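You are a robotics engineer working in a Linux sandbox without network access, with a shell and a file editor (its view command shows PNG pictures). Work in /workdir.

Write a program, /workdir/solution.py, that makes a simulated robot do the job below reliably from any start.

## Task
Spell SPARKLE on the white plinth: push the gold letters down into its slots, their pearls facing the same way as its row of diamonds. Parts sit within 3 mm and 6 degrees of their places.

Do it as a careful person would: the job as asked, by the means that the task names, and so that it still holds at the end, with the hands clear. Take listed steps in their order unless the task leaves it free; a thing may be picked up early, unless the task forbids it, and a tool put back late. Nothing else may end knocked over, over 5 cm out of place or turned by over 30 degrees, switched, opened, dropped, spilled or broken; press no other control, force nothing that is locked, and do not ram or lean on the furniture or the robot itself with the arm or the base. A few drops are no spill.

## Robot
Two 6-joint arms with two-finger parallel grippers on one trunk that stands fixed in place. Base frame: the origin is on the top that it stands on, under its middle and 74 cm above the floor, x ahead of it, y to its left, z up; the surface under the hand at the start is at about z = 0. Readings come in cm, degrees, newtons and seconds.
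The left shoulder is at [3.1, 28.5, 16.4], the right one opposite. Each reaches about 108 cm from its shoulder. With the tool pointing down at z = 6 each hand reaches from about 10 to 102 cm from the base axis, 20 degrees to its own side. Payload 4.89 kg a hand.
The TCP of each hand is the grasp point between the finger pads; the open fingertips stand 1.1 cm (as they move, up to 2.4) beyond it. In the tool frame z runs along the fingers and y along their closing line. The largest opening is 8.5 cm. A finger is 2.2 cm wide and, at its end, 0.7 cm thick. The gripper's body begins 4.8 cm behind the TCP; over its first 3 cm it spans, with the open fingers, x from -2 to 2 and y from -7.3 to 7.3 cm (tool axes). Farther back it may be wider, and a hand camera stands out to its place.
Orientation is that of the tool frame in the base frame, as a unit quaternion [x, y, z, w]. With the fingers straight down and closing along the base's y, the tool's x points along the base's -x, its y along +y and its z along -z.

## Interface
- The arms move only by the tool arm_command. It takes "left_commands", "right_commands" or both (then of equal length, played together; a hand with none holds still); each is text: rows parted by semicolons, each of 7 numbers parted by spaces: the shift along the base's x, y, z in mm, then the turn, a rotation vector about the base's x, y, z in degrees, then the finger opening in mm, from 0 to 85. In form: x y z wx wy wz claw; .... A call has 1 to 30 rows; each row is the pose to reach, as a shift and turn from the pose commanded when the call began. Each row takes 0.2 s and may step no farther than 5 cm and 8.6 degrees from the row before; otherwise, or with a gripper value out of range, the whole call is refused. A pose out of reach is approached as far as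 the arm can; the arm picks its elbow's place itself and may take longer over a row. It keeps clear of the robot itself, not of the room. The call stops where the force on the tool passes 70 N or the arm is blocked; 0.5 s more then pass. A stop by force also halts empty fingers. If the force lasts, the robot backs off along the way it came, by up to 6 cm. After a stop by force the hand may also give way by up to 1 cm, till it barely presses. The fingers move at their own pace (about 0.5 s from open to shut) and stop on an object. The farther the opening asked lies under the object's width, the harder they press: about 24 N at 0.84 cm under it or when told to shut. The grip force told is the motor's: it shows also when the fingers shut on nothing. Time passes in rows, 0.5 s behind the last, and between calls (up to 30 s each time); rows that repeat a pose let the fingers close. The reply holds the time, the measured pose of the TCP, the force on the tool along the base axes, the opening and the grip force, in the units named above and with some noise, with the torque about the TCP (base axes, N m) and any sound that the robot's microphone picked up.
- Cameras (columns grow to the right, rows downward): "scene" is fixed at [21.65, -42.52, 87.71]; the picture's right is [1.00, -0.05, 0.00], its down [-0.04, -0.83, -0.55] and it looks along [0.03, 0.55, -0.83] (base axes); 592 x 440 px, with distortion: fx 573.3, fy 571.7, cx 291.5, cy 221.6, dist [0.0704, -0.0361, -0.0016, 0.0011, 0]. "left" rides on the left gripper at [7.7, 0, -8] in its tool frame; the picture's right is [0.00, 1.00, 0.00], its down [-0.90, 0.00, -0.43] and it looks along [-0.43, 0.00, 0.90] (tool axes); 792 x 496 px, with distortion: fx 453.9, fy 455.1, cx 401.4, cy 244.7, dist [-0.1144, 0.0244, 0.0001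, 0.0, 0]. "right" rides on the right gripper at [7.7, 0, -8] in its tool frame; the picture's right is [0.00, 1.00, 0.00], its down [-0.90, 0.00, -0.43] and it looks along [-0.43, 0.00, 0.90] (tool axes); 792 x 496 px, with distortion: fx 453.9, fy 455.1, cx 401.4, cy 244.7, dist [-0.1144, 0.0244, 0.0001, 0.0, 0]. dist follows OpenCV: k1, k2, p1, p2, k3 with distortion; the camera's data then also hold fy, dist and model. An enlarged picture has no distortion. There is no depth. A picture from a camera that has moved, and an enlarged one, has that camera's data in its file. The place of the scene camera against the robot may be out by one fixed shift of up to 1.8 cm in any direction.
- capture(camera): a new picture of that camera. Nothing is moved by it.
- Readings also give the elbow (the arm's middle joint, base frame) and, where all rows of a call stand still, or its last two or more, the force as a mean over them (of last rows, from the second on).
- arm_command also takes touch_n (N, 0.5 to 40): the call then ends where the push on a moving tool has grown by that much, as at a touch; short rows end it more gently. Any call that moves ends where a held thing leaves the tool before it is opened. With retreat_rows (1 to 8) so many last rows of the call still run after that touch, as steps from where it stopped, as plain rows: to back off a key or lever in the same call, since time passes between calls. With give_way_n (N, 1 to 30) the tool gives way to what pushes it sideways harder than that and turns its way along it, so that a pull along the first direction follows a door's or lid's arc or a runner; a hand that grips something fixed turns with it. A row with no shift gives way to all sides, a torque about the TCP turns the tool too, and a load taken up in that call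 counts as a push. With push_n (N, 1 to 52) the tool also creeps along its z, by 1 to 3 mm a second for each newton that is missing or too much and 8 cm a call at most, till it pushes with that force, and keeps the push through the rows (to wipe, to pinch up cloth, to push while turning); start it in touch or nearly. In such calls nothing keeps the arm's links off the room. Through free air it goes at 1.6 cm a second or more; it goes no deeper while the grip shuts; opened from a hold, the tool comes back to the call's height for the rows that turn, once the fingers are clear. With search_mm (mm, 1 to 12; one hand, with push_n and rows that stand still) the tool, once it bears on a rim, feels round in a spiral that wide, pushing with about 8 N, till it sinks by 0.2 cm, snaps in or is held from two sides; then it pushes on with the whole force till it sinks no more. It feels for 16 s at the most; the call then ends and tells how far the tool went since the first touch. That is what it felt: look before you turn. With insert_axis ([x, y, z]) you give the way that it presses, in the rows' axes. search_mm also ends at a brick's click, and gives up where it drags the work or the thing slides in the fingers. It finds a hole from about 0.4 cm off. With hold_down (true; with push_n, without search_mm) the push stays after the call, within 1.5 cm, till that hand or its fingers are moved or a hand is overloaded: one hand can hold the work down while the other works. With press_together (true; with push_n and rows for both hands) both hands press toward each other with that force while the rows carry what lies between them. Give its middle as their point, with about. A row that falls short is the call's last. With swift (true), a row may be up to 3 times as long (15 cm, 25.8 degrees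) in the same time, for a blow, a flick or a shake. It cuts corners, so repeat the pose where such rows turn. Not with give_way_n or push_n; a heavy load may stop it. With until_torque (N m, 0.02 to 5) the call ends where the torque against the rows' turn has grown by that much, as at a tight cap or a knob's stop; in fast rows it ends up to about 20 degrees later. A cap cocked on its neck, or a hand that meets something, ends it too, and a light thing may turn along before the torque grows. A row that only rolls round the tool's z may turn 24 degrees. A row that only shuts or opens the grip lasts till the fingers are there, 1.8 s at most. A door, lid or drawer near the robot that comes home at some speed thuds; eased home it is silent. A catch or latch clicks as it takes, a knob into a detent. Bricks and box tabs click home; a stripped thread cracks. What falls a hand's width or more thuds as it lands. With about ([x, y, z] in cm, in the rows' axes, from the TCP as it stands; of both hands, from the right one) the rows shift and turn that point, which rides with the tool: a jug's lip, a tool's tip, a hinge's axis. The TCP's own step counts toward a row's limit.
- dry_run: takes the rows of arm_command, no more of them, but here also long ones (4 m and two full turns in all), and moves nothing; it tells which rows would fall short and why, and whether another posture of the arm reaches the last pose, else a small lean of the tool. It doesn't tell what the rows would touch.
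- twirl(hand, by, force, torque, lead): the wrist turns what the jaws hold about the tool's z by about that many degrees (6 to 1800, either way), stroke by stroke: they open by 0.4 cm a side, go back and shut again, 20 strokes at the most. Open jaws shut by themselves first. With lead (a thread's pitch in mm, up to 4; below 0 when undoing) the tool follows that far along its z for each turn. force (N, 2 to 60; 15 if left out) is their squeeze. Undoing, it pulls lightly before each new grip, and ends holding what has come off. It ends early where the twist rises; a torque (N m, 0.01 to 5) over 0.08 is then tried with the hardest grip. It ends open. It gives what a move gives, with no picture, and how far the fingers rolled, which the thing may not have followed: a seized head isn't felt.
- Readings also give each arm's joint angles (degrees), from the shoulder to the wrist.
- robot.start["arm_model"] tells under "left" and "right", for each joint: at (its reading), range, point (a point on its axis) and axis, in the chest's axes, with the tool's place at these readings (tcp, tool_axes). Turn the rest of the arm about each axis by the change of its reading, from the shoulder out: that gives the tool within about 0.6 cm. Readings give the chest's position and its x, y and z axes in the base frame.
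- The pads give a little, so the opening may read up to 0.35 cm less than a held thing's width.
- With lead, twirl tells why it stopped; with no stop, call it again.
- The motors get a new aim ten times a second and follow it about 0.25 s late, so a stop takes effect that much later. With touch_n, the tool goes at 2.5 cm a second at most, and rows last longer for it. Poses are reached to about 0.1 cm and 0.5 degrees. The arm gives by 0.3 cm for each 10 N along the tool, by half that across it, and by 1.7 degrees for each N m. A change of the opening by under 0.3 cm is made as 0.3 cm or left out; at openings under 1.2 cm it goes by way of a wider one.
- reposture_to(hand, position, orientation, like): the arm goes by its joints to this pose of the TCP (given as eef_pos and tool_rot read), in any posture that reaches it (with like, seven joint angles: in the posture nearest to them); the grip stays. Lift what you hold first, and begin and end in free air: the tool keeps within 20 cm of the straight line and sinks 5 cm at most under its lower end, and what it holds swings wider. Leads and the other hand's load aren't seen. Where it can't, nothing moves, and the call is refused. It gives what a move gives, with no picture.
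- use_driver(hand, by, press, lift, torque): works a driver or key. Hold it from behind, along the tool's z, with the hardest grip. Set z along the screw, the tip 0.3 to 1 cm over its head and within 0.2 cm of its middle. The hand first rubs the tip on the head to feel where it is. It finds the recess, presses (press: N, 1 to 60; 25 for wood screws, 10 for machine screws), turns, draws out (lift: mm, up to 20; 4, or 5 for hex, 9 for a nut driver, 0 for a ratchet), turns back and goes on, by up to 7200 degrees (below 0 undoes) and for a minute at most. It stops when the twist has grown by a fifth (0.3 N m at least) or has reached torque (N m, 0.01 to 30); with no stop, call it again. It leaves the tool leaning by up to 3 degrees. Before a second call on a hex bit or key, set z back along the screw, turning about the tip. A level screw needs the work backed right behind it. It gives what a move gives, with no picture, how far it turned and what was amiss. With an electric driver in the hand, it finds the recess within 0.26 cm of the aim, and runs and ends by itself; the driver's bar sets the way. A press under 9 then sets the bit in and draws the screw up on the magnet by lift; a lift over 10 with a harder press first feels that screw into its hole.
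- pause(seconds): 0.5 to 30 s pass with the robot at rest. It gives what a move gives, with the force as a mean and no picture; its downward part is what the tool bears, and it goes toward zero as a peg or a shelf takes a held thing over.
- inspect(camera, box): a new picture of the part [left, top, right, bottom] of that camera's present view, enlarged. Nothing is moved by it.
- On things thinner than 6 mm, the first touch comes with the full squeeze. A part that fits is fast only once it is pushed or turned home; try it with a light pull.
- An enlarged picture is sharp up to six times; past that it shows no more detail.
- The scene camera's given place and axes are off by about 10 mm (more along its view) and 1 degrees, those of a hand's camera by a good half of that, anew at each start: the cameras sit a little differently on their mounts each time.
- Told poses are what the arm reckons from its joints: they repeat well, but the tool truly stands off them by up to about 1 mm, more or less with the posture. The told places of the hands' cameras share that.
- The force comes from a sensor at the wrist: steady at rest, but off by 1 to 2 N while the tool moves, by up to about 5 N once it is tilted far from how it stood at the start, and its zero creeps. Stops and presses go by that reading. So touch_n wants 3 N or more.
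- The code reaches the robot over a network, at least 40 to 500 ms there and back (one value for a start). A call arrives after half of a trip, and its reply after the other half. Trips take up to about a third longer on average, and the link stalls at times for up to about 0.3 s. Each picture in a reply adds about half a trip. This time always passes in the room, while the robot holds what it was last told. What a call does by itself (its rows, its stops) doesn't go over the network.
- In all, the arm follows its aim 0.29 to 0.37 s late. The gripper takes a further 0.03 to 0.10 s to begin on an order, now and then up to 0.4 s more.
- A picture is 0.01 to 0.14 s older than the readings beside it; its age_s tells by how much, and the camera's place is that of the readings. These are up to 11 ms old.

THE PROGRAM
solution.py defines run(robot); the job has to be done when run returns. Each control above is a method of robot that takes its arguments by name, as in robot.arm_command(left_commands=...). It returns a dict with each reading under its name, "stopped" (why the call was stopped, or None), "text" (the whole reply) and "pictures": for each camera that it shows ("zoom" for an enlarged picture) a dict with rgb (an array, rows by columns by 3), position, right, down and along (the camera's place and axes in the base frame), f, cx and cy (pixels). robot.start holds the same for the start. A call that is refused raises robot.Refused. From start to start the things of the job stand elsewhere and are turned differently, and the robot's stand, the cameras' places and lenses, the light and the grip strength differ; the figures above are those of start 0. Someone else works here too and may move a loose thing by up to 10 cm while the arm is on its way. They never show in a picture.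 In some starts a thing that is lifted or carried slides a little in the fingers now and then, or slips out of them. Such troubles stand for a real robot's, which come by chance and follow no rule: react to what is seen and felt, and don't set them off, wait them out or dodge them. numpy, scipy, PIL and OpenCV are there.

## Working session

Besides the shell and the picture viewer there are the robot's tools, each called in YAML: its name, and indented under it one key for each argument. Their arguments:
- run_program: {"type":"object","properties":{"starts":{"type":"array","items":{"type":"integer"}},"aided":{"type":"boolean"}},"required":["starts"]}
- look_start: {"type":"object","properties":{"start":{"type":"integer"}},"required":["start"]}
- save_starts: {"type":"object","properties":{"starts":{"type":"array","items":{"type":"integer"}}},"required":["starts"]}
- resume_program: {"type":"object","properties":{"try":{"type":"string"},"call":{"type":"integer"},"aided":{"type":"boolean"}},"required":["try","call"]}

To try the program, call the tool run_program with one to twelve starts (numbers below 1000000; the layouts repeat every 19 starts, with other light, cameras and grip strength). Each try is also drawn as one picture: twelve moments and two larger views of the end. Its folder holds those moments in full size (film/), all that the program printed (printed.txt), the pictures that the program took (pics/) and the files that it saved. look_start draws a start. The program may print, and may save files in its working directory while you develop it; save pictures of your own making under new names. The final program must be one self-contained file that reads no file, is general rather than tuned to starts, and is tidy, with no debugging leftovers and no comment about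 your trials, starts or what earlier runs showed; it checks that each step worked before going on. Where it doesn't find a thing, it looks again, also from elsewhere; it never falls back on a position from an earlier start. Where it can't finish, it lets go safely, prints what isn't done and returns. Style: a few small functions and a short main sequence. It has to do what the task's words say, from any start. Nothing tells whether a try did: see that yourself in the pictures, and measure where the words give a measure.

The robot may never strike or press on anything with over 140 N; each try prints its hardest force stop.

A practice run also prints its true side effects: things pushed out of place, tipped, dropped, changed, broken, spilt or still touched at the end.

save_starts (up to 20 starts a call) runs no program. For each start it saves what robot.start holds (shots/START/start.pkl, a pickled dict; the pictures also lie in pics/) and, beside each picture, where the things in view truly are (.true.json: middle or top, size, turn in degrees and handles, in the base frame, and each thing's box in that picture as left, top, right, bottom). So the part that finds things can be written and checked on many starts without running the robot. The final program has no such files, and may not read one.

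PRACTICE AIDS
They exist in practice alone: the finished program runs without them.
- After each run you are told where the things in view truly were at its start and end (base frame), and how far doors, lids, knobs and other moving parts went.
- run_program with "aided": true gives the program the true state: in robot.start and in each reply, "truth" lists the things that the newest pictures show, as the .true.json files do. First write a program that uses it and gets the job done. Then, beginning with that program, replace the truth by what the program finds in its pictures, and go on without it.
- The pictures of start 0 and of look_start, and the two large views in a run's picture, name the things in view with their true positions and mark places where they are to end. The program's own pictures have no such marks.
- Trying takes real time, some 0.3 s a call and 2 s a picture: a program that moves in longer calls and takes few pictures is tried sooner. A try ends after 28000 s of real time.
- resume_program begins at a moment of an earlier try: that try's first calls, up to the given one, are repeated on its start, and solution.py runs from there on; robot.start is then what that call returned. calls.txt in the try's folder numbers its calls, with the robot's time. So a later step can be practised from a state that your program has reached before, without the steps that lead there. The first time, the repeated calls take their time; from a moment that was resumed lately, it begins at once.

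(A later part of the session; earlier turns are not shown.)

View /workdir/runs/016_start19/film.png

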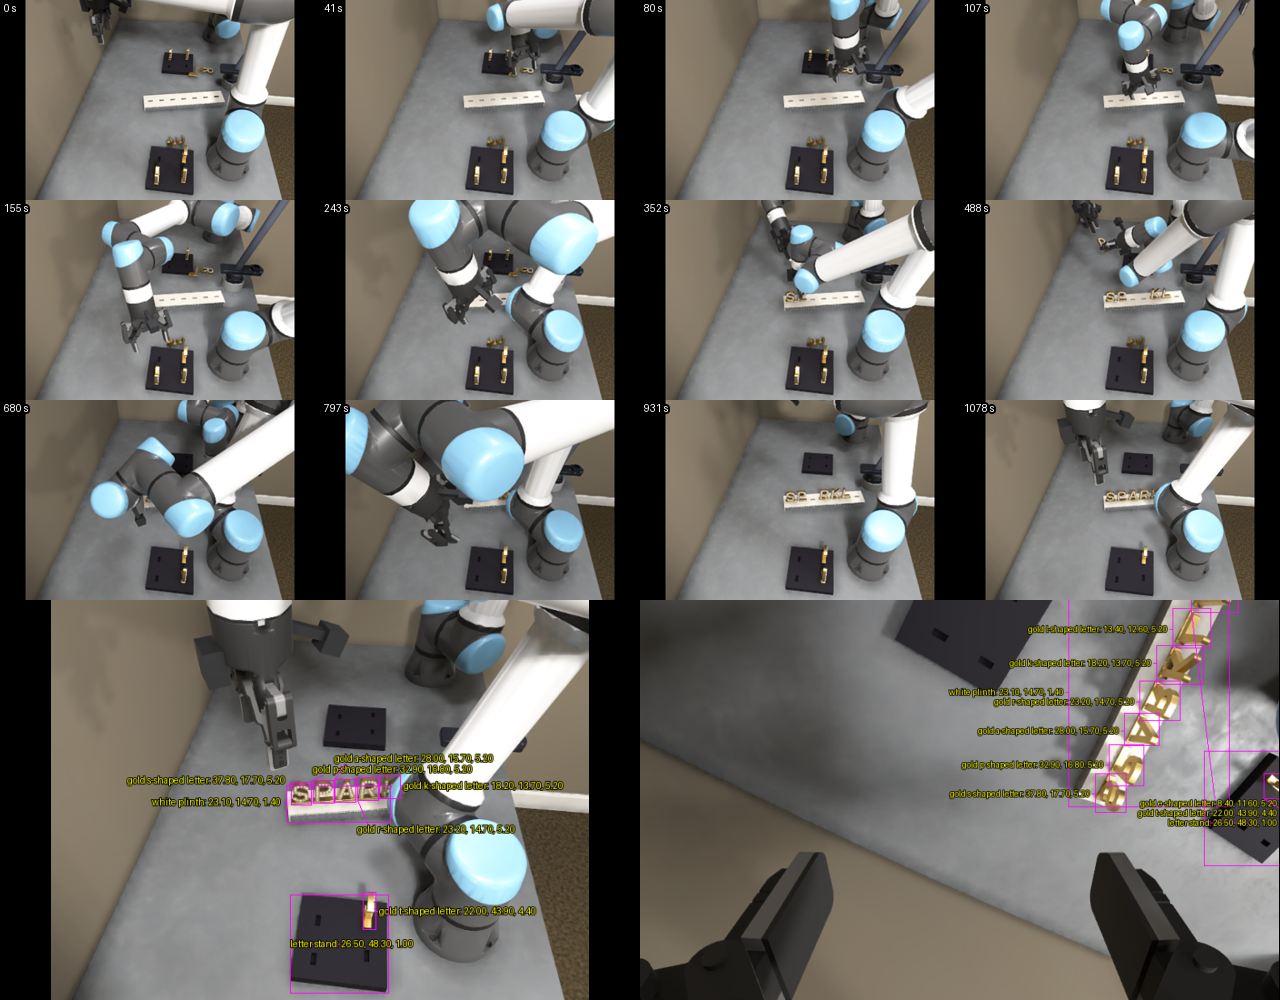

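```bash
cd /workdir; wc -l src/*.py; cat src/a_geom.py src/b_arm.py src/c_shape.py
```

```text
   89 src/a_geom.py
  112 src/b_arm.py
  128 src/c_shape.py
  253 src/d_move.py
  170 src/e_view.py
  107 src/f_fit.py
  173 src/g_find.py
  192 src/h_letters.py
  181 src/i_grips.py
  257 src/j_do.py
 1662 total
"""Spell SPARKLE on the plinth.

The hand cameras find the plinth, the stands and the letters. Each letter is picked up, passed
to the other hand if it needs a new grip, and lowered into its slot. Lengths are in cm, angles
in degrees and poses are 4 x 4 matrices. A letter's frame has x along its foot bar, y towards
its back and z up from the bar's underside; the plinth's frame is that of its middle letter.
"""
from collections import namedtuple
from contextlib import suppress
from dataclasses import dataclass, field
from functools import cache, cached_property
from itertools import product

import cv2
import numpy as np
from scipy import ndimage
from scipy.spatial.distance import cdist
from scipy.spatial.transform import Rotation

WORD = "SPARKLE"
HANDS = ("left", "right")
OTHER = {"left": "right", "right": "left"}
X, Y, Z = np.eye(3)


class Trouble(Exception):
    """A step did not work."""


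class NoWay(Trouble):
    """A move was not made, for want of a free way."""


# ---------------------------------------------------------------- poses

def pose(position=(0, 0, 0), rotation=np.eye(3)):
    position, rotation = np.asarray(position, float), np.asarray(rotation, float)
    out = np.zeros(np.broadcast_shapes(position.shape[:-1], rotation.shape[:-2]) + (4, 4))
    out[..., :3, :3], out[..., :3, 3], out[..., 3, 3] = rotation, position, 1
    return out


def turn(vector):
    return Rotation.from_rotvec(vector, degrees=True).as_matrix()


def turn_between(a, b):
    return Rotation.from_matrix(b[..., :3, :3] @ a[:3, :3].T).as_rotvec(degrees=True)


def nudge(step):
    """The pose of a shift and a rotation vector."""
    return pose(step[:3], turn(step[3:6]))


def place(frame, points):
    return np.asarray(points) @ np.swapaxes(frame[..., :3, :3], -1, -2) + frame[..., None, :3, 3]


def dot(a, b):
    return (a * b).sum(-1)


def length(v):
    return np.sqrt(dot(v, v))


def unit(v):
    return v / (length(v)[..., None] + 1e-12)


def bearing(azimuth, elevation):
    azimuth, elevation = np.broadcast_arrays(np.radians(azimuth), np.radians(elevation))
    return np.stack([np.cos(azimuth) * np.cos(elevation), np.sin(azimuth) * np.cos(elevation), np.sin(elevation)], -1)


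def heading(frame):
    return np.degrees(np.arctan2(frame[1, 0], frame[0, 0]))


def mismatch(a, b):
    """The distance and the angle between two poses."""
    return length(a[:3, 3] - b[:3, 3]), length(turn_between(a, b))


inverse = np.linalg.inv
ABOUT_FACE = np.diag([-1., -1, 1, 1])


# ---------------------------------------------------------------- the arms' shape and reach

SHOULDER = np.array([6, 42, 16.4])  # the left arm; the right one is its mirror image
UPPER_ARM, FOREARM, WRIST_ASIDE, WRIST_AHEAD, TOOL = 42.5, 39.2, 13.4, 10.0, 24.2
MIRROR = {"left": np.array([1, 1, 1]), "right": np.array([1, -1, 1])}
JOINT_LOW = np.array([-120, -90, 14, -60, 18, -170])
JOINT_HIGH = np.array([120, 100, 160, 265, 162, 170])
JOINT_COST = np.array([1.5, 1, 1, .6, .6, .3]) / 100
HOME = {"left": np.array([-30., -8, 80, 72, 90, 0]), "right": np.array([-5., -8, 80, 72, 90, 0])}
PARKING = np.array([(pan, lift, bend, lift + bend, 90, 0) for pan in range(-75, 106, 15)
                    for lift, bend in ((-8, 80), (-25, 95), (-5, 50), (-25, 60))], float)
PANS = np.arange(-120, 121, 2)
DRUM = np.insert(SHOULDER - 13.8 * bearing(90 - PANS, 0), 3, 8.8, axis=1)  # a ball round the shoulder's drum, at each pan
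POST = np.array([[0, 0, 2, 6.0], [3, 0, 8, 5.0], [-4, 0, 8, 5.0]]
                + [[0, 0, z, 3.5] for z in range(12, 100, 5)])


def skeleton(hand, joints):
    """Shoulder, elbow, the two wrist points, the shoulder's axis and the tool pose."""
    pan, lift, bend, pitch, swing, roll = np.radians(joints).T[..., None]
    ahead, aside = X * np.cos(pan) - Y * np.sin(pan), X * np.sin(pan) + Y * np.cos(pan)

    def leaning(angle):
        return ahead * np.sin(angle) + Z * np.cos(angle)

    elbow = SHOULDER + UPPER_ARM * leaning(lift)
    wrist = elbow + FOREARM * leaning(lift + bend)
    link = leaning(lift + bend - pitch + np.pi / 2)
    centre = wrist - WRIST_ASIDE * aside + WRIST_AHEAD * link
    z = -leaning(lift + bend - pitch) * np.sin(swing) - aside * np.cos(swing)
    x = np.cross(z, link) * np.sin(roll) - link * np.cos(roll)
    shoulder, elbow, wrist, centre, aside, x, z = (
        v * MIRROR[hand] for v in (SHOULDER + 0 * x, elbow, wrist, centre, aside, x, z))
    tool = pose(centre + TOOL * z, np.stack([x, np.cross(z, x), z], -1))
    return shoulder, elbow, wrist, centre, aside, tool


def joints_for(hand, tool):
    """The joint angles for tool poses, with NaN where a pose is out of reach."""
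    x, z, tip = (tool[..., :3, k] * MIRROR[hand] for k in (0, 2, 3))
    centre = tip - TOOL * z - SHOULDER
    with np.errstate(invalid="ignore", divide="ignore"):
        radius = length(centre[..., :2])
        pan = -np.arctan2(centre[..., 1], centre[..., 0]) - np.arcsin(WRIST_ASIDE / radius)
        aside = X * np.sin(pan)[..., None] + Y * np.cos(pan)[..., None]
        ahead, link = np.cross(aside, Z), unit(np.cross(z, aside))
        wrist = centre - WRIST_AHEAD * link
        out, up = dot(wrist, ahead), wrist[..., 2]
        bend = np.arccos((out**2 + up**2 - UPPER_ARM**2 - FOREARM**2) / (2 * UPPER_ARM * FOREARM))
        lift = np.arctan2(out, up) - np.arctan2(FOREARM * np.sin(bend), UPPER_ARM + FOREARM * np.cos(bend))
        pitch = (lift + bend + np.arctan2(link[..., 2], dot(link, ahead)) + 1.3) % (2 * np.pi) - 1.3
        roll = np.arctan2(dot(x, np.cross(z, link)), -dot(x, link))
        joints = np.degrees(np.stack([pan, lift, bend, pitch, np.arccos(-dot(z, aside)), roll], -1))
    allowed = ((joints > JOINT_LOW) & (joints < JOINT_HIGH)).all(-1) & (radius > WRIST_ASIDE + 2.5)
    return np.where(allowed[..., None], joints, np.nan)


def fingertip(opening):
    """How far the fingertips stand beyond the TCP."""
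    return np.sqrt(5.715**2 - (opening / 2 - .5)**2) - 3.3


@cache
def hand_balls(opening):
    """Balls (x, y, z, radius) that fill the fingers and, the last five, the gripper's body and camera."""
    gap, tip = opening / 2, fingertip(opening)
    finger = [(x, gap + .35, tip - z, .37) for x in (-.75, 0, .75) for z in (.35, 1.05, 1.75, 2.5, 3.3)]
    finger += [(x, gap + .95, tip - z, .4) for x in (-.35, .35) for z in (1, 1.8, 2.6, 3.4)]
    finger += [(x, gap + y, tip - 4.8, 1) for x, y in ((-1, 1), (1, 1), (-.5, 2.4), (.5, 2.4))]
    finger += [(0, y, z, 1.4) for y, z in np.linspace((gap + 2.4, tip - 4.8), (6, -8.3), 4)[1:]]
    finger += [(0, 2, -7.2, 2.4)]
    body = [(0, 0, -12, 4.4), (0, 0, -16, 4.4), (-4.5, 0, -10, 2.8), (8, 0, -9.7, 2.6), (5.3, 0, -11, 1.5)]
    return np.vstack([finger, np.array(finger) * [1, -1, 1, 1], body])


def hands_at(tools, openings):
    return moved_balls(tools, np.array([hand_balls(round(opening, 1)) for opening in openings]))


def moved_balls(frame, balls):
    centres = place(frame, balls[..., :3])
    return np.concatenate([centres, np.broadcast_to(balls[..., 3:], centres.shape[:-1] + (1,))], -1)


def arm_balls(hand, joints):
    """Balls that fill the arm's foot, its upper arm, its forearm and its wrist."""
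    shoulder, elbow, wrist, centre, aside, tool = skeleton(hand, joints)
    along = tool[..., :3, 2]

    def chain(a, b, count, radius):
        centres = np.linspace(a, b, count, axis=-2)
        return np.concatenate([centres, np.full(centres.shape[:-1] + (1,), radius)], -1)

    foot = [chain(shoulder - 14 * Z, shoulder - 14 * Z, 1, 7.8), chain(shoulder - 8 * Z, shoulder + 2 * Z, 3, 6.4),
            chain(shoulder - 6 * aside, shoulder - 15 * aside, 3, 6.4)]
    upper = [chain(shoulder - 13.8 * aside + .12 * (elbow - shoulder), elbow - 13.8 * aside, 8, 5.6)]
    fore = [chain(elbow - 2 * aside, elbow - 15 * aside, 3, 6.2), chain(elbow - .7 * aside, wrist, 9, 4.4)]
    bent = wrist - WRIST_ASIDE * aside
    end = [chain(wrist + aside, bent, 4, 4.5), chain(1.15 * bent - .15 * centre, centre, 3, 4.5),
           chain(centre - 2 * along, centre + 5 * along, 3, 4.5)]
    return [np.concatenate(part, -2) for part in (foot, upper, fore, end)]


def ball_gap(a, b):
    """The least gap between two sets of balls, for each of a's postures."""
    if b.ndim == 2:
        apart = cdist(a[..., :3].reshape(-1, 3), b[:, :3]).reshape(a.shape[:-1] + (-1,))
    else:
        apart = length(a[..., None, :3] - b[..., None, :, :3])
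    return (apart - a[..., 3:] - b[..., None, :, 3]).min((-1, -2))


# ---------------------------------------------------------------- the shapes of the things

STROKE = .475  # half the width of a letter's strokes
BOWL = [(-1.4, 5.5), (.2, 5.5), (1.1, 5.1), (1.45, 4.25), (1.1, 3.37), (.2, 3), (-1.4, 3)]
STEM = [(-1.4, .55), (-1.4, 5.5)]
STROKES = {
    "S": [[(1.3, 4.7), (.75, 5.3), (0, 5.5), (-.75, 5.3), (-1.3, 4.6), (-1.1, 3.65), (0, 3.2), (1.1, 2.75),
           (1.3, 1.75), (.75, 1.1), (0, .9), (-.75, 1.1), (-1.3, 1.7)]],
    "P": [STEM, BOWL],
    "A": [[(-1.5, .55), (-.17, 5.5), (.17, 5.5), (1.5, .55)], [(-1, 2.25), (1, 2.25)]],
    "R": [STEM, BOWL, [(-.1, 3), (1.35, .55)]],
    "K": [STEM, [(1.3, 5.5), (-1.1, 3)], [(-.45, 3.6), (1.35, .55)]],
    "L": [STEM, [(-1.4, .92), (1.45, .92)]],
    "E": [STEM, [(-1.4, 5.5), (1.45, 5.5)], [(-1.4, 3.2), (.9, 3.2)], [(-1.4, .92), (1.45, .92)]],
    "T": [[(0, .55), (0, 5.5)], [(-1.45, 5.5), (1.45, 5.5)]],
}
LETTER_BALLS = np.array([(x, 0, z, .9) for x in (-1.5, 0, 1.5) for z in np.linspace(-.5, 5.3, 5)])
SIZES = {"plinth": (36, 7, 2.8), "stand": (15.6, 16, 2)}  # their frames lie in the middle of the top
SLOTS = 5.0 * np.arange(-3, 4)
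SLOT = (2.12, .92)
SEATS = {letter: pose(x * X) for letter, x in zip(WORD, SLOTS)}


def rectangle(left, right, low, high):
    return np.array([(left, low), (right, low), (right, high), (left, high)], float)


def capsule(a, b, radius):
    angles = np.arctan2(b[1] - a[1], b[0] - a[0]) + np.radians(np.linspace(-90, 90, 6))
    cap = radius * np.c_[np.cos(angles), np.sin(angles)]
    return np.vstack([b + cap, a - cap])


def segments(letter):
    return [np.array(pair) for line in STROKES[letter] for pair in zip(line, line[1:])]


def prisms(letter):
    """A letter as convex outlines in (x, z), each with half its thickness."""
    foot = [(rectangle(-2.2, 2.2, 0, .45), .7), (rectangle(-1, 1, -1.05, 0), .4), (rectangle(-.9, .9, -1.2, -1), .3)]
    return foot + [(capsule(a, b, STROKE), .5) for a, b in segments(letter)]


def upright(flat, y=0.):
    return np.insert(flat, 1, y, axis=-1)


def spaced(a, b, step):
    count = max(round(length(b - a) / step), 1)
    return a + (np.arange(count)[:, None] + .5) / count * (b - a)


def border(outline, step):
    """Points along an anticlockwise outline, each with the outward normal there."""
    sides = zip(outline, np.roll(outline, -1, 0))
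    return np.array([(p, unit(b - a)[::-1] * [1, -1]) for a, b in sides for p in spaced(a, b, step)])


@cache
def letter_edges(letter):
    """Points on a letter's edges, each with the normals of the two faces that meet there."""
    edges = []
    for outline, half in prisms(letter):
        for side in (-1, 1):
            edges += [(upright(p, side * half), upright(n), side * Y) for p, n in border(outline, .25)]
        normals = border(outline, 99)[:, 1]
        for p, n, m in zip(outline, normals, np.roll(normals, 1, 0)):
            edges += [(upright(p, y * half), upright(n), upright(m)) for y in (-.6, -.2, .2, .6)]
    return np.array(edges)


@cache
def letter_hulls(letter):
    """The corners of a letter's convex pieces, its ridges of pearls among them."""
    hulls = [np.vstack([upright(outline, -half), upright(outline, half)]) for outline, half in prisms(letter)]
    return hulls + [upright(np.vstack([capsule(a, b, .12)]), -.74) for a, b in segments(letter)]


@cache
def letter_core(letter):
    """Points along the middle of a letter's strokes and of its bar."""
    return upright(np.vstack([spaced(a, b, .9) for a, b in segments(letter) + [np.array([(-2.3, .2), (2.3, .2)])]]))


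@cache
def letter_map(letter):
    """The distance from a letter's outline, on a half-millimetre grid that begins at (-6, -5)."""
    outside = np.ones((300, 240), np.uint8)
    for outline, _ in prisms(letter):
        cv2.fillConvexPoly(outside, np.round(20 * (outline + [6, 5])).astype(np.int32), 0)
    return cv2.distanceTransform(outside, cv2.DIST_L2, cv2.DIST_MASK_PRECISE) / 20


def letter_gap(letter, points):
    """How far points, given in a letter's frame, are from it."""
    flat = points[..., ::2] + [6, 5]
    within = np.clip(flat, 0, [11.9, 14.9])
    column, row = np.moveaxis((20 * within + .5).astype(int), -1, 0)
    return np.hypot(letter_map(letter)[row, column] + length(flat - within), np.maximum(np.abs(points[..., 1]) - .7, 0))


@cache
def block_edges(kind):
    """Like letter_edges: the rim of a block's top, and the rims of the plinth's slots."""
    long, wide, _ = np.array(SIZES[kind]) / 2
    rims = [border(rectangle(-long, long, -wide, wide), 1)]
    if kind == "plinth":
        rims += [border(rectangle(x - SLOT[0] / 2, x + SLOT[0] / 2, -SLOT[1] / 2, SLOT[1] / 2)[::-1], .3) for x in SLOTS]
    return np.array([((*p, 0), (*n, 0), Z) for p, n in np.vstack(rims)])


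def box_of(name, frame):
    """The middle and the half sizes of the box round a thing."""
    if name in STROKES:
        return frame @ pose(2.4 * Z), np.array([2.2, .7, 3.6])
    half = np.array(SIZES[name.split()[0]]) / 2
    return frame @ pose(-half[2] * Z), half


def thing_gap(name, frame, balls):
    """The least gap between a thing and each set of balls."""
    if name in STROKES:
        return (letter_gap(name, place(inverse(frame), balls[..., :3])) - balls[..., 3]).min(-1)
    centre, half = box_of(name, frame)
    outside = np.abs(place(inverse(centre), balls[..., :3])) - half
    return (length(np.maximum(outside, 0)) - balls[..., 3]).min(-1)
```

```bash
cd /workdir; cat src/d_move.py src/e_view.py
```

```text
# ---------------------------------------------------------------- the cell and moving in it

CLUTTER = 9.0  # nothing on the table is higher than this
PLAY = 1.4  # the fingers open this much wider than what they go round
BERTH = 1.5  # the extra room that an arm's links want from the other arm
FRONT_LIMIT, RIGHT_LIMIT, LEFT_LIMIT = 69, -54.5, 85  # the arms keep within these, short of the walls and the shelf
FIXED = {hand: np.vstack([POST, arm_balls(OTHER[hand], HOME[hand])[0][:4]]) for hand in HANDS}  # the post and the other foot
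NOTHING = np.array([[0, 0, -99, 0]])


@dataclass
class Cell:
    """The robot and what it knows."""
    robot: object
    now: dict
    claw: dict = field(default_factory=lambda: dict.fromkeys(HANDS, 8.5))
    things: dict = field(default_factory=dict)  # name: pose in the base frame
    held: dict = field(default_factory=dict)  # hand: (letter, the tool's pose in the letter's frame)
    mount: dict = field(default_factory=dict)  # hand: the camera's true pose in its told one
    front_known: bool = False
    unsure: bool = True
    setbacks: int = 0
    dice: np.random.Generator = field(default_factory=lambda: np.random.default_rng(0))

    def tool(self, hand):
        return pose(self.now[hand + "_eef_pos"], Rotation.from_quat(self.now[hand + "_tool_rot"]).as_matrix())

    def joints(self, hand):
        return np.delete(self.now[hand + "_joint angles"], 2)

    def opening(self, hand):
        return round(self.now[hand + "_opening"], 1)

    def free_hands(self):
        return [hand for hand in HANDS if hand not in self.held]

    def load(self, hand):
        """The pose of the letter in a hand."""
        return self.tool(hand) @ inverse(self.held[hand][1])

    def slot(self, letter):
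        return self.things["plinth"] @ SEATS[letter]


def room_gap(balls, floor):
    x, y, z, radius = np.moveaxis(balls, -1, 0)
    return (np.min([z - floor, FRONT_LIMIT - x, y - RIGHT_LIMIT, LEFT_LIMIT - y], 0) - radius).min(-1)


def things_gap(things, balls):
    return np.min([thing_gap(name, frame, balls) for name, frame in things.items()], 0)


def letter_poses(cell):
    return [frame for name, frame in cell.things.items() if name in STROKES]


def drum_gap(hand, pan, frames):
    """The least gap between an arm's shoulder drum, on its way out to a pan, and letters at these poses."""
    letters = np.vstack([NOTHING, *(moved_balls(frame, LETTER_BALLS) for frame in frames)])
    gaps = ball_gap(DRUM[:, None] * np.r_[MIRROR[hand], 1], letters)
    return np.interp(pan, PANS, np.minimum.accumulate(gaps[::-1])[::-1])


def least_pan(cell, hand):
    """An arm stays on the inner side of the letters that its drum would strike, and of the one about to stand there."""
    frames = letter_poses(cell) + [cell.slot(letter) for letter, _ in cell.held.values()]
    return PANS[np.argmax(drum_gap(hand, PANS, frames) > 0)]


def usable_joints(cell, hand, tools):
    joints = joints_for(hand, tools)
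    return np.where(joints[..., :1] >= least_pan(cell, hand), joints, np.nan)


def gripper_balls(cell, hand):
    """The gripper as it is, with its load, in the tool frame."""
    load = [moved_balls(inverse(cell.held[hand][1]), LETTER_BALLS)] if hand in cell.held else []
    return np.vstack(load + [hand_balls(round(cell.claw[hand], 1) or cell.opening(hand))])


def link_balls(hand, joints):
    return np.concatenate(arm_balls(hand, joints), -2)[..., 4:, :] + [0, 0, 0, BERTH]


def body_balls(cell, hand, joints=None):
    """All of an arm that moves, as the other arm has to keep clear of it."""
    joints = cell.joints(hand) if joints is None else joints
    gripper = moved_balls(skeleton(hand, joints)[-1], gripper_balls(cell, hand))
    return np.concatenate([link_balls(hand, joints), gripper], -2)


def clearance(hand, joints, gripper, floor=CLUTTER, others=NOTHING):
    """The least gap, in each posture, between an arm and the room, the robot and other balls."""
    foot, upper, fore, end = arm_balls(hand, joints)
    gripper = moved_balls(skeleton(hand, joints)[-1], gripper)
    front, links = np.concatenate([end, gripper], -2), np.concatenate([upper, fore, end], -2)
    return np.min([room_gap(gripper, floor), room_gap(links, max(floor, CLUTTER - 1)) - .5,
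                   ball_gap(np.concatenate([links, gripper], -2), FIXED[hand]) - 1,
                   ball_gap(links, others) - 1 - BERTH, ball_gap(gripper, others) - 1,
                   ball_gap(front, np.concatenate([foot, upper], -2)) - 2,
                   ball_gap(gripper[..., -5:, :], fore[..., 3:, :]) - 1], 0)


def effort(a, b):
    return length((b - a) * JOINT_COST)


def shuffled(cell, costs):
    """After setbacks, chance has a say, so that a choice that failed is not made again and again."""
    return costs + .08 * cell.setbacks * cell.dice.random(len(costs))


def find_route(cell, hand, goal, margin=2.0):
    """Postures from the present one to the goal with free straight joint moves between them."""
    start, gripper, others = cell.joints(hand), gripper_balls(cell, hand), body_balls(cell, OTHER[hand])
    ends = clearance(hand, np.array([start, goal]), gripper, others=others)

    def free(a, b):
        line = np.linspace(a, b, int(np.abs((b - a) * JOINT_COST).max() * 50) + 4)
        need = np.min([margin + 0 * line[:, 0], ends[0] - .2 + 4 * effort(start, line), ends[1] - .2 + 4 * effort(goal, line)], 0)
        return all((clearance(hand, line[k::4], gripper, others=others) > need[k::4]).all() for k in (1, 3, 0, 2))

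    if not ends[1] > 0:
        return None
    if free(start, goal):
        return [start, goal]
    vias = start + cell.dice.uniform(-.1, 1.1, (500, 1)) * (goal - start)
    vias += cell.dice.normal(size=(500, 6)) * cell.dice.random((500, 1)) * [30, 30, 30, 40, 30, 30]

    def shortest(postures, count):
        postures = np.clip(postures, np.r_[least_pan(cell, hand), JOINT_LOW[1:]], JOINT_HIGH)
        postures = postures[clearance(hand, postures, gripper, others=others) > margin + 1]
        return list(postures[np.argsort(effort(start, postures) + effort(postures, goal))[:count]])

    trees = [[start]], [[goal]]
    for via in shortest(vias, 80) + shortest(PARKING, 20):
        joined = []
        for tree in trees:
            nearest = tree[:1] + sorted(tree[1:], key=lambda path: effort(path[-1], via))[:1]
            joined.append(next((path + [via] for path in nearest if free(path[-1], via)), None))
            tree += filter(None, joined[-1:])
        if all(joined):
            return joined[0] + joined[1][-2::-1]
    return None


def play(cell, hand, poses, **options):
    """Move through tool poses; True if the last one was reached."""
    for first in range(0, len(poses), 26):
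        part, origin = poses[first:first + 26], cell.tool(hand)
        rows = [(*(10 * (p[:3, 3] - origin[:3, 3])), *turn_between(origin, p), 10 * cell.claw[hand]) for p in part]
        text = "; ".join(" ".join(f"{value:.2f}" for value in row) for row in rows)
        cell.now = cell.robot.arm_command(**{hand + "_commands": text}, **options)
        stopped = cell.now["stopped"]
        if stopped and "left the tool" in stopped:
            cell.now = cell.robot.pause(seconds=1.5)
        for holder in list(cell.held):
            if cell.opening(holder) < .5:
                cell.unsure = True
                raise Trouble(f"{cell.held.pop(holder)[0]} slipped out of the {holder} hand")
        if stopped or length(cell.tool(hand)[:3, 3] - part[-1][:3, 3]) > .6:
            return False
    return True


def follow(cell, hand, route, goal=None):
    if route is None:
        raise NoWay(f"the {hand} arm has no free way")
    poses = []
    for a, b in zip(route, route[1:]):
        line = skeleton(hand, np.linspace(a, b, 41))[-1]
        steps = [max(length(q[:3, 3] - p[:3, 3]) / 4.2, length(turn_between(p, q)) / 7.5) for p, q in zip(line, line[1:])]
        count = int(max(40 * max(steps), np.abs(b - a).max() / 9)) + 1
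        shares = np.r_[.4, np.arange(1, count), count - .3, count] / count
        poses += list(skeleton(hand, a + shares[:, None] * (b - a))[-1])
    if play(cell, hand, poses + [poses[-1] if goal is None else goal]):
        return
    if not cell.now["stopped"]:
        raise NoWay(f"the {hand} arm fell short")
    cell.unsure, cell.setbacks = True, cell.setbacks + 3
    reached = np.argmin([sum(mismatch(passed, cell.tool(hand))) for passed in poses])
    slide(cell, hand, poses[max(reached - 2, 0)])
    raise Trouble(f"the {hand} arm was stopped on its way")


def make_way(cell, hand, needed=NOTHING, wanted=NOTHING):
    """Park an arm clear of the needed balls and, as far as it can be, of the wanted ones."""
    room = clearance(hand, PARKING, gripper_balls(cell, hand), others=body_balls(cell, OTHER[hand]))
    postures = PARKING[(PARKING[:, 0] >= least_pan(cell, hand)) & (room > 2)]
    body = body_balls(cell, hand, postures)
    costs = np.maximum(6 - ball_gap(body, needed), 0) + .15 * np.clip(6 - ball_gap(body, wanted), 0, 12)
    for joints in postures[np.argsort(shuffled(cell, costs + effort(cell.joints(hand), postures)))[:5]]:
        with suppress(NoWay):
            return follow(cell, hand, find_route(cell, hand, joints))


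def travel(cell, hand, goal, then=(), sight=NOTHING, shoo=True):
    """Go to a tool pose through free air. The other arm leaves if it is in the way there, then or of the sight."""
    joints, other = joints_for(hand, np.array([goal, *then])), OTHER[hand]
    if np.isnan(joints).any():
        raise NoWay(f"the {hand} arm does not reach there")
    needed = np.vstack([*body_balls(cell, hand, joints), sight])
    if shoo:
        if ball_gap(needed, body_balls(cell, other)) > 2 and cell.joints(other)[0] > least_pan(cell, other) - 1:
            with suppress(NoWay):
                return follow(cell, hand, find_route(cell, hand, joints[0]), goal)
        make_way(cell, other, needed, np.vstack(body_balls(cell, hand, np.linspace(cell.joints(hand), joints[0], 6))))
    follow(cell, hand, find_route(cell, hand, joints[0]), goal)


def slide(cell, hand, goal, step=1.5, **options):
    """Move the tool in a straight line; True if it got there."""
    origin = cell.tool(hand)
    shift, twist = goal[:3, 3] - origin[:3, 3], turn_between(origin, goal)
    shares = np.linspace(0, 1, int(max(length(shift) / step, length(twist) / 4)) + 2)[1:, None]
    return play(cell, hand, pose(origin[:3, 3] + shares * shift, turn(shares * twist) @ origin[:3, :3]), **options)


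def feel(cell, hand, goal, force=6):
    """Slide to a pose that should be reached without a touch."""
    if not slide(cell, hand, goal, .5, touch_n=force):
        cell.unsure = True
        raise Trouble(f"the {hand} hand met something")


def set_claw(cell, hand, opening):
    cell.claw[hand] = min(opening, 8.5)
    play(cell, hand, [cell.tool(hand)] * 3)


def backed(tools, distance=7):
    return tools @ pose(-distance * Z)


def raised(tools, gripper):
    """The poses straight above these at which the gripper's balls are clear of the clutter."""
    balls = moved_balls(tools, gripper)
    rise = np.maximum(CLUTTER + 1 - (balls[..., 2] - balls[..., 3]).min(-1), 0)
    return pose(rise[..., None] * Z) @ tools


def withdraw(cell, hand):
    """Bring a hand up out of the clutter. If it is to be empty, it first opens and backs away."""
    if hand not in cell.held:
        if cell.claw[hand] == 0:
            set_claw(cell, hand, cell.opening(hand) + PLAY)
        slide(cell, hand, backed(cell.tool(hand)), 1)
    above = raised(cell.tool(hand), gripper_balls(cell, hand))
    if above[2, 3] > cell.tool(hand)[2, 3] + .3:
        slide(cell, hand, above)


# ---------------------------------------------------------------- looking

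CAMERA = pose([7.7, 0, -7.97], [[0, -.9028, -.43], [1, 0, 0], [0, -.43, .9028]])


def disc(radius):
    return cv2.getStructuringElement(cv2.MORPH_ELLIPSE, (2 * int(radius) + 1,) * 2)


def sample(image, pixels, outside=0):
    """The image's values at pixel positions of any shape."""
    flat = pixels.reshape(-1, 2).astype(np.float32)
    rows = np.pad(flat, ((0, -len(flat) % 512 + 512), (0, 0))).reshape(-1, 512, 2)
    values = cv2.remap(image, rows, None, cv2.INTER_LINEAR, borderValue=outside)
    return values.reshape(-1, *image.shape[2:])[:len(flat)].reshape(pixels.shape[:-1] + image.shape[2:])


@dataclass
class View:
    """A picture, where its camera stood, the robot's balls at that time and how far its subject is."""
    hand: str
    rgb: np.ndarray
    lens: np.ndarray
    bend: np.ndarray
    told: np.ndarray
    camera: np.ndarray
    robot: np.ndarray
    distance: float

    @property
    def eye(self):
        return self.camera[:3, 3]

    def scale(self, point):
        """Pixels to the cm at a point."""
        return self.lens[0, 0] / max((point - self.eye) @ self.camera[:3, 2], 1)

    def pixels(self, points):
        local = (points - self.eye) @ self.camera[:3, :3]
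        flat = local[..., :2] / np.maximum(local[..., 2:], .5)
        square = np.minimum(dot(flat, flat), 2)[..., None]
        return flat * (1 + self.bend[0] * square + self.bend[1] * square**2) * self.lens.diagonal()[:2] + self.lens[:2, 2]

    @cached_property
    def smooth(self):
        return cv2.GaussianBlur(self.rgb.astype(np.float32), (0, 0), .7)

    @cached_property
    def light(self):
        return self.smooth.mean(-1)

    @cached_property
    def warmth(self):
        """How much yellower than the grey table each pixel is."""
        yellow = self.smooth[..., :2].mean(-1) - self.smooth[..., 2]
        ratio = (yellow / (self.light + 1))[(self.light > 50) & (self.free > 0)]
        grey = np.median(ratio[ratio < np.percentile(ratio, 20) + .1]) if ratio.size else 0
        return yellow - np.float32(grey) * self.light

    @cached_property
    def tint(self):
        return self.warmth / (self.light + 40)

    @cached_property
    def gold(self):
        """From 0 to 1: whether a pixel shows gold, a narrow glaring strip or a pearl amid these."""
        scale = self.lens[0, 0] / self.distance
        ground = cv2.morphologyEx(self.light, cv2.MORPH_OPEN, np.ones((int(2.2 * scale) | 1,) * 2, np.uint8))
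        glare = np.minimum(((self.light - ground) / (self.light + 20) - .1) / .1, (self.light - 170) / 30)
        metal = np.clip(np.maximum((self.tint - .17) / .12, glare), 0, 1)
        pearl = cv2.morphologyEx(metal, cv2.MORPH_CLOSE, disc(.4 * scale + 1)) * np.clip((self.tint - .035) / .03, 0, 1)
        return cv2.morphologyEx(np.maximum(metal, pearl), cv2.MORPH_CLOSE, disc(.12 * scale + 1))

    @cached_property
    def glare(self):
        return self.gold * np.clip((self.light - 220) / 25, 0, 1)

    @cached_property
    def free(self):
        """1 where the robot is not in the picture."""
        mask = np.ones(self.rgb.shape[:2], np.float32)
        for ball, (u, v) in zip(self.robot, self.pixels(self.robot[:, :3])):
            depth = (ball[:3] - self.eye) @ self.camera[:3, 2]
            if depth > ball[3]:
                cv2.circle(mask, (int(u), int(v)), int(self.lens[0, 0] * ball[3] / depth) + 4, 0, -1)
        return mask

    def sees(self, points, boxes=()):
        """Whether points are in the picture and behind neither the robot nor one of the boxes."""
        rays = points - self.eye
        reach, way = length(rays)[:, None], unit(rays)
        centres = self.robot[:, :3] - self.eye
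        along = way @ centres.T
        hit = (dot(centres, centres) - along**2 < (self.robot[:, 3] + .15)**2) & (along > 0) & (along < reach + .3)
        seen = ~hit.any(1) & (sample(np.ones_like(self.light[6:-6, 6:-6]), self.pixels(points) - 6) > .99)
        return seen & ~hidden(self.eye, points, boxes)


def hidden(eye, points, boxes):
    behind = np.zeros(len(points), bool)
    for centre, half in boxes:
        origin, ray = place(inverse(centre), [eye]), (points - eye) @ centre[:3, :3] + 1e-9
        a, b = (-half - origin) / ray, (half - origin) / ray
        enters, leaves = np.minimum(a, b).max(1), np.maximum(a, b).min(1)
        behind |= (enters < np.minimum(leaves, 1)) & (leaves > 0)
    return behind


def take_view(cell, hand, target):
    picture = cell.robot.capture(camera=hand)["pictures"][hand]
    lens = np.array([[picture["f"], 0, picture["cx"]], [0, picture["fy"], picture["cy"]], [0, 0, 1]])
    axes = Rotation.from_matrix(np.array([picture[axis] for axis in ("right", "down", "along")]).T)
    told = pose(picture["position"], axes.as_matrix())
    balls = [moved_balls(cell.tool(h), hand_balls(cell.opening(h))[:-5 if h == hand else None]) for h in HANDS]
    balls += [part for h in HANDS for part in arm_balls(h, cell.joints(h))]
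    return View(hand, picture["rgb"], lens, np.array(picture["dist"]), told,
                told @ cell.mount.get(hand, np.eye(4)), np.vstack(balls + [POST]), length(told[:3, 3] - target))


SIDES = np.vstack([bearing(np.arange(0, 360, step), elevation)
                   for elevation, step in ((88, 360), (75, 45), (60, 30), (45, 20), (30, 20), (18, 20))])


def sight_line(eyes, target):
    """Balls that fill the way from cameras to a target, but for its last part."""
    return np.linspace(np.insert(eyes, 3, 1, axis=-1), np.r_[target, 3.5], 10, axis=-2)[..., :-2, :]


def viewpoints(cell, hand, target, distance, dislike, roll, others):
    """Costs and tool poses that show the target well, clear of other balls; dislike rates the SIDES to look from."""
    costs = dislike(SIDES)
    sides, costs = SIDES[costs < 3], costs[costs < 3]
    right = unit(np.cross(Z, sides))
    level = np.stack([right, np.cross(-sides, right), -sides], -1)
    ranges = distance * np.array([1, 1.25, 1.6])
    cameras = pose(target + ranges[:, None, None, None] * sides[:, None], level[:, None] @ turn(np.arange(0, 360, 30)[:, None] * Z))
    costs = costs[:, None] + np.array([0, .35, .9])[:, None, None] - cameras[..., :3, 0] @ roll
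    eyes, tools = cameras.reshape(-1, 4, 4)[:, :3, 3], cameras.reshape(-1, 4, 4) @ inverse(CAMERA)
    joints = usable_joints(cell, hand, tools)
    costs = shuffled(cell, costs.ravel()) + .3 * effort(cell.joints(hand), joints)
    found = []
    for some in np.array_split(np.argsort(costs)[:min(1200, np.isfinite(costs).sum())], 20):
        if len(some) and len(found) < 4:
            sight, (foot, upper) = sight_line(eyes[some], target), arm_balls(hand, joints[some])[:2]
            good = clearance(hand, joints[some], gripper_balls(cell, hand), others=others) > 2
            good &= ball_gap(sight, np.concatenate([foot[:, 1:], upper], 1)) > 0
            good &= ball_gap(sight, np.vstack([FIXED[hand], others[others[:, 3] > 2]])) > 0
            found += [(costs[k], hand, tools[k]) for k in some[good]]
    return found[:4]


def look(cell, hands, target, distance, dislike, roll=0 * X, shoo=True):
    """Point the best placed of the hands' cameras at the target and take a picture; None if none gets there."""
    cell.claw.update(dict.fromkeys(hands, 8.5))
    options = []
    for hand in hands:
        body = body_balls(cell, OTHER[hand])
        others = NOTHING if shoo else np.vstack([body, body - [0, 0, 8, 0]])
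        options += viewpoints(cell, hand, target, distance, dislike, roll, others)
    for _, hand, tool in sorted(options, key=lambda option: option[0]):
        with suppress(NoWay):
            travel(cell, hand, tool, sight=sight_line((tool @ CAMERA)[:3, 3], target), shoo=shoo)
            return take_view(cell, hand, target)
    return None


def towards(side):
    return lambda sides: np.arccos(np.clip(sides @ unit(side), -1, 1)) * 2
```

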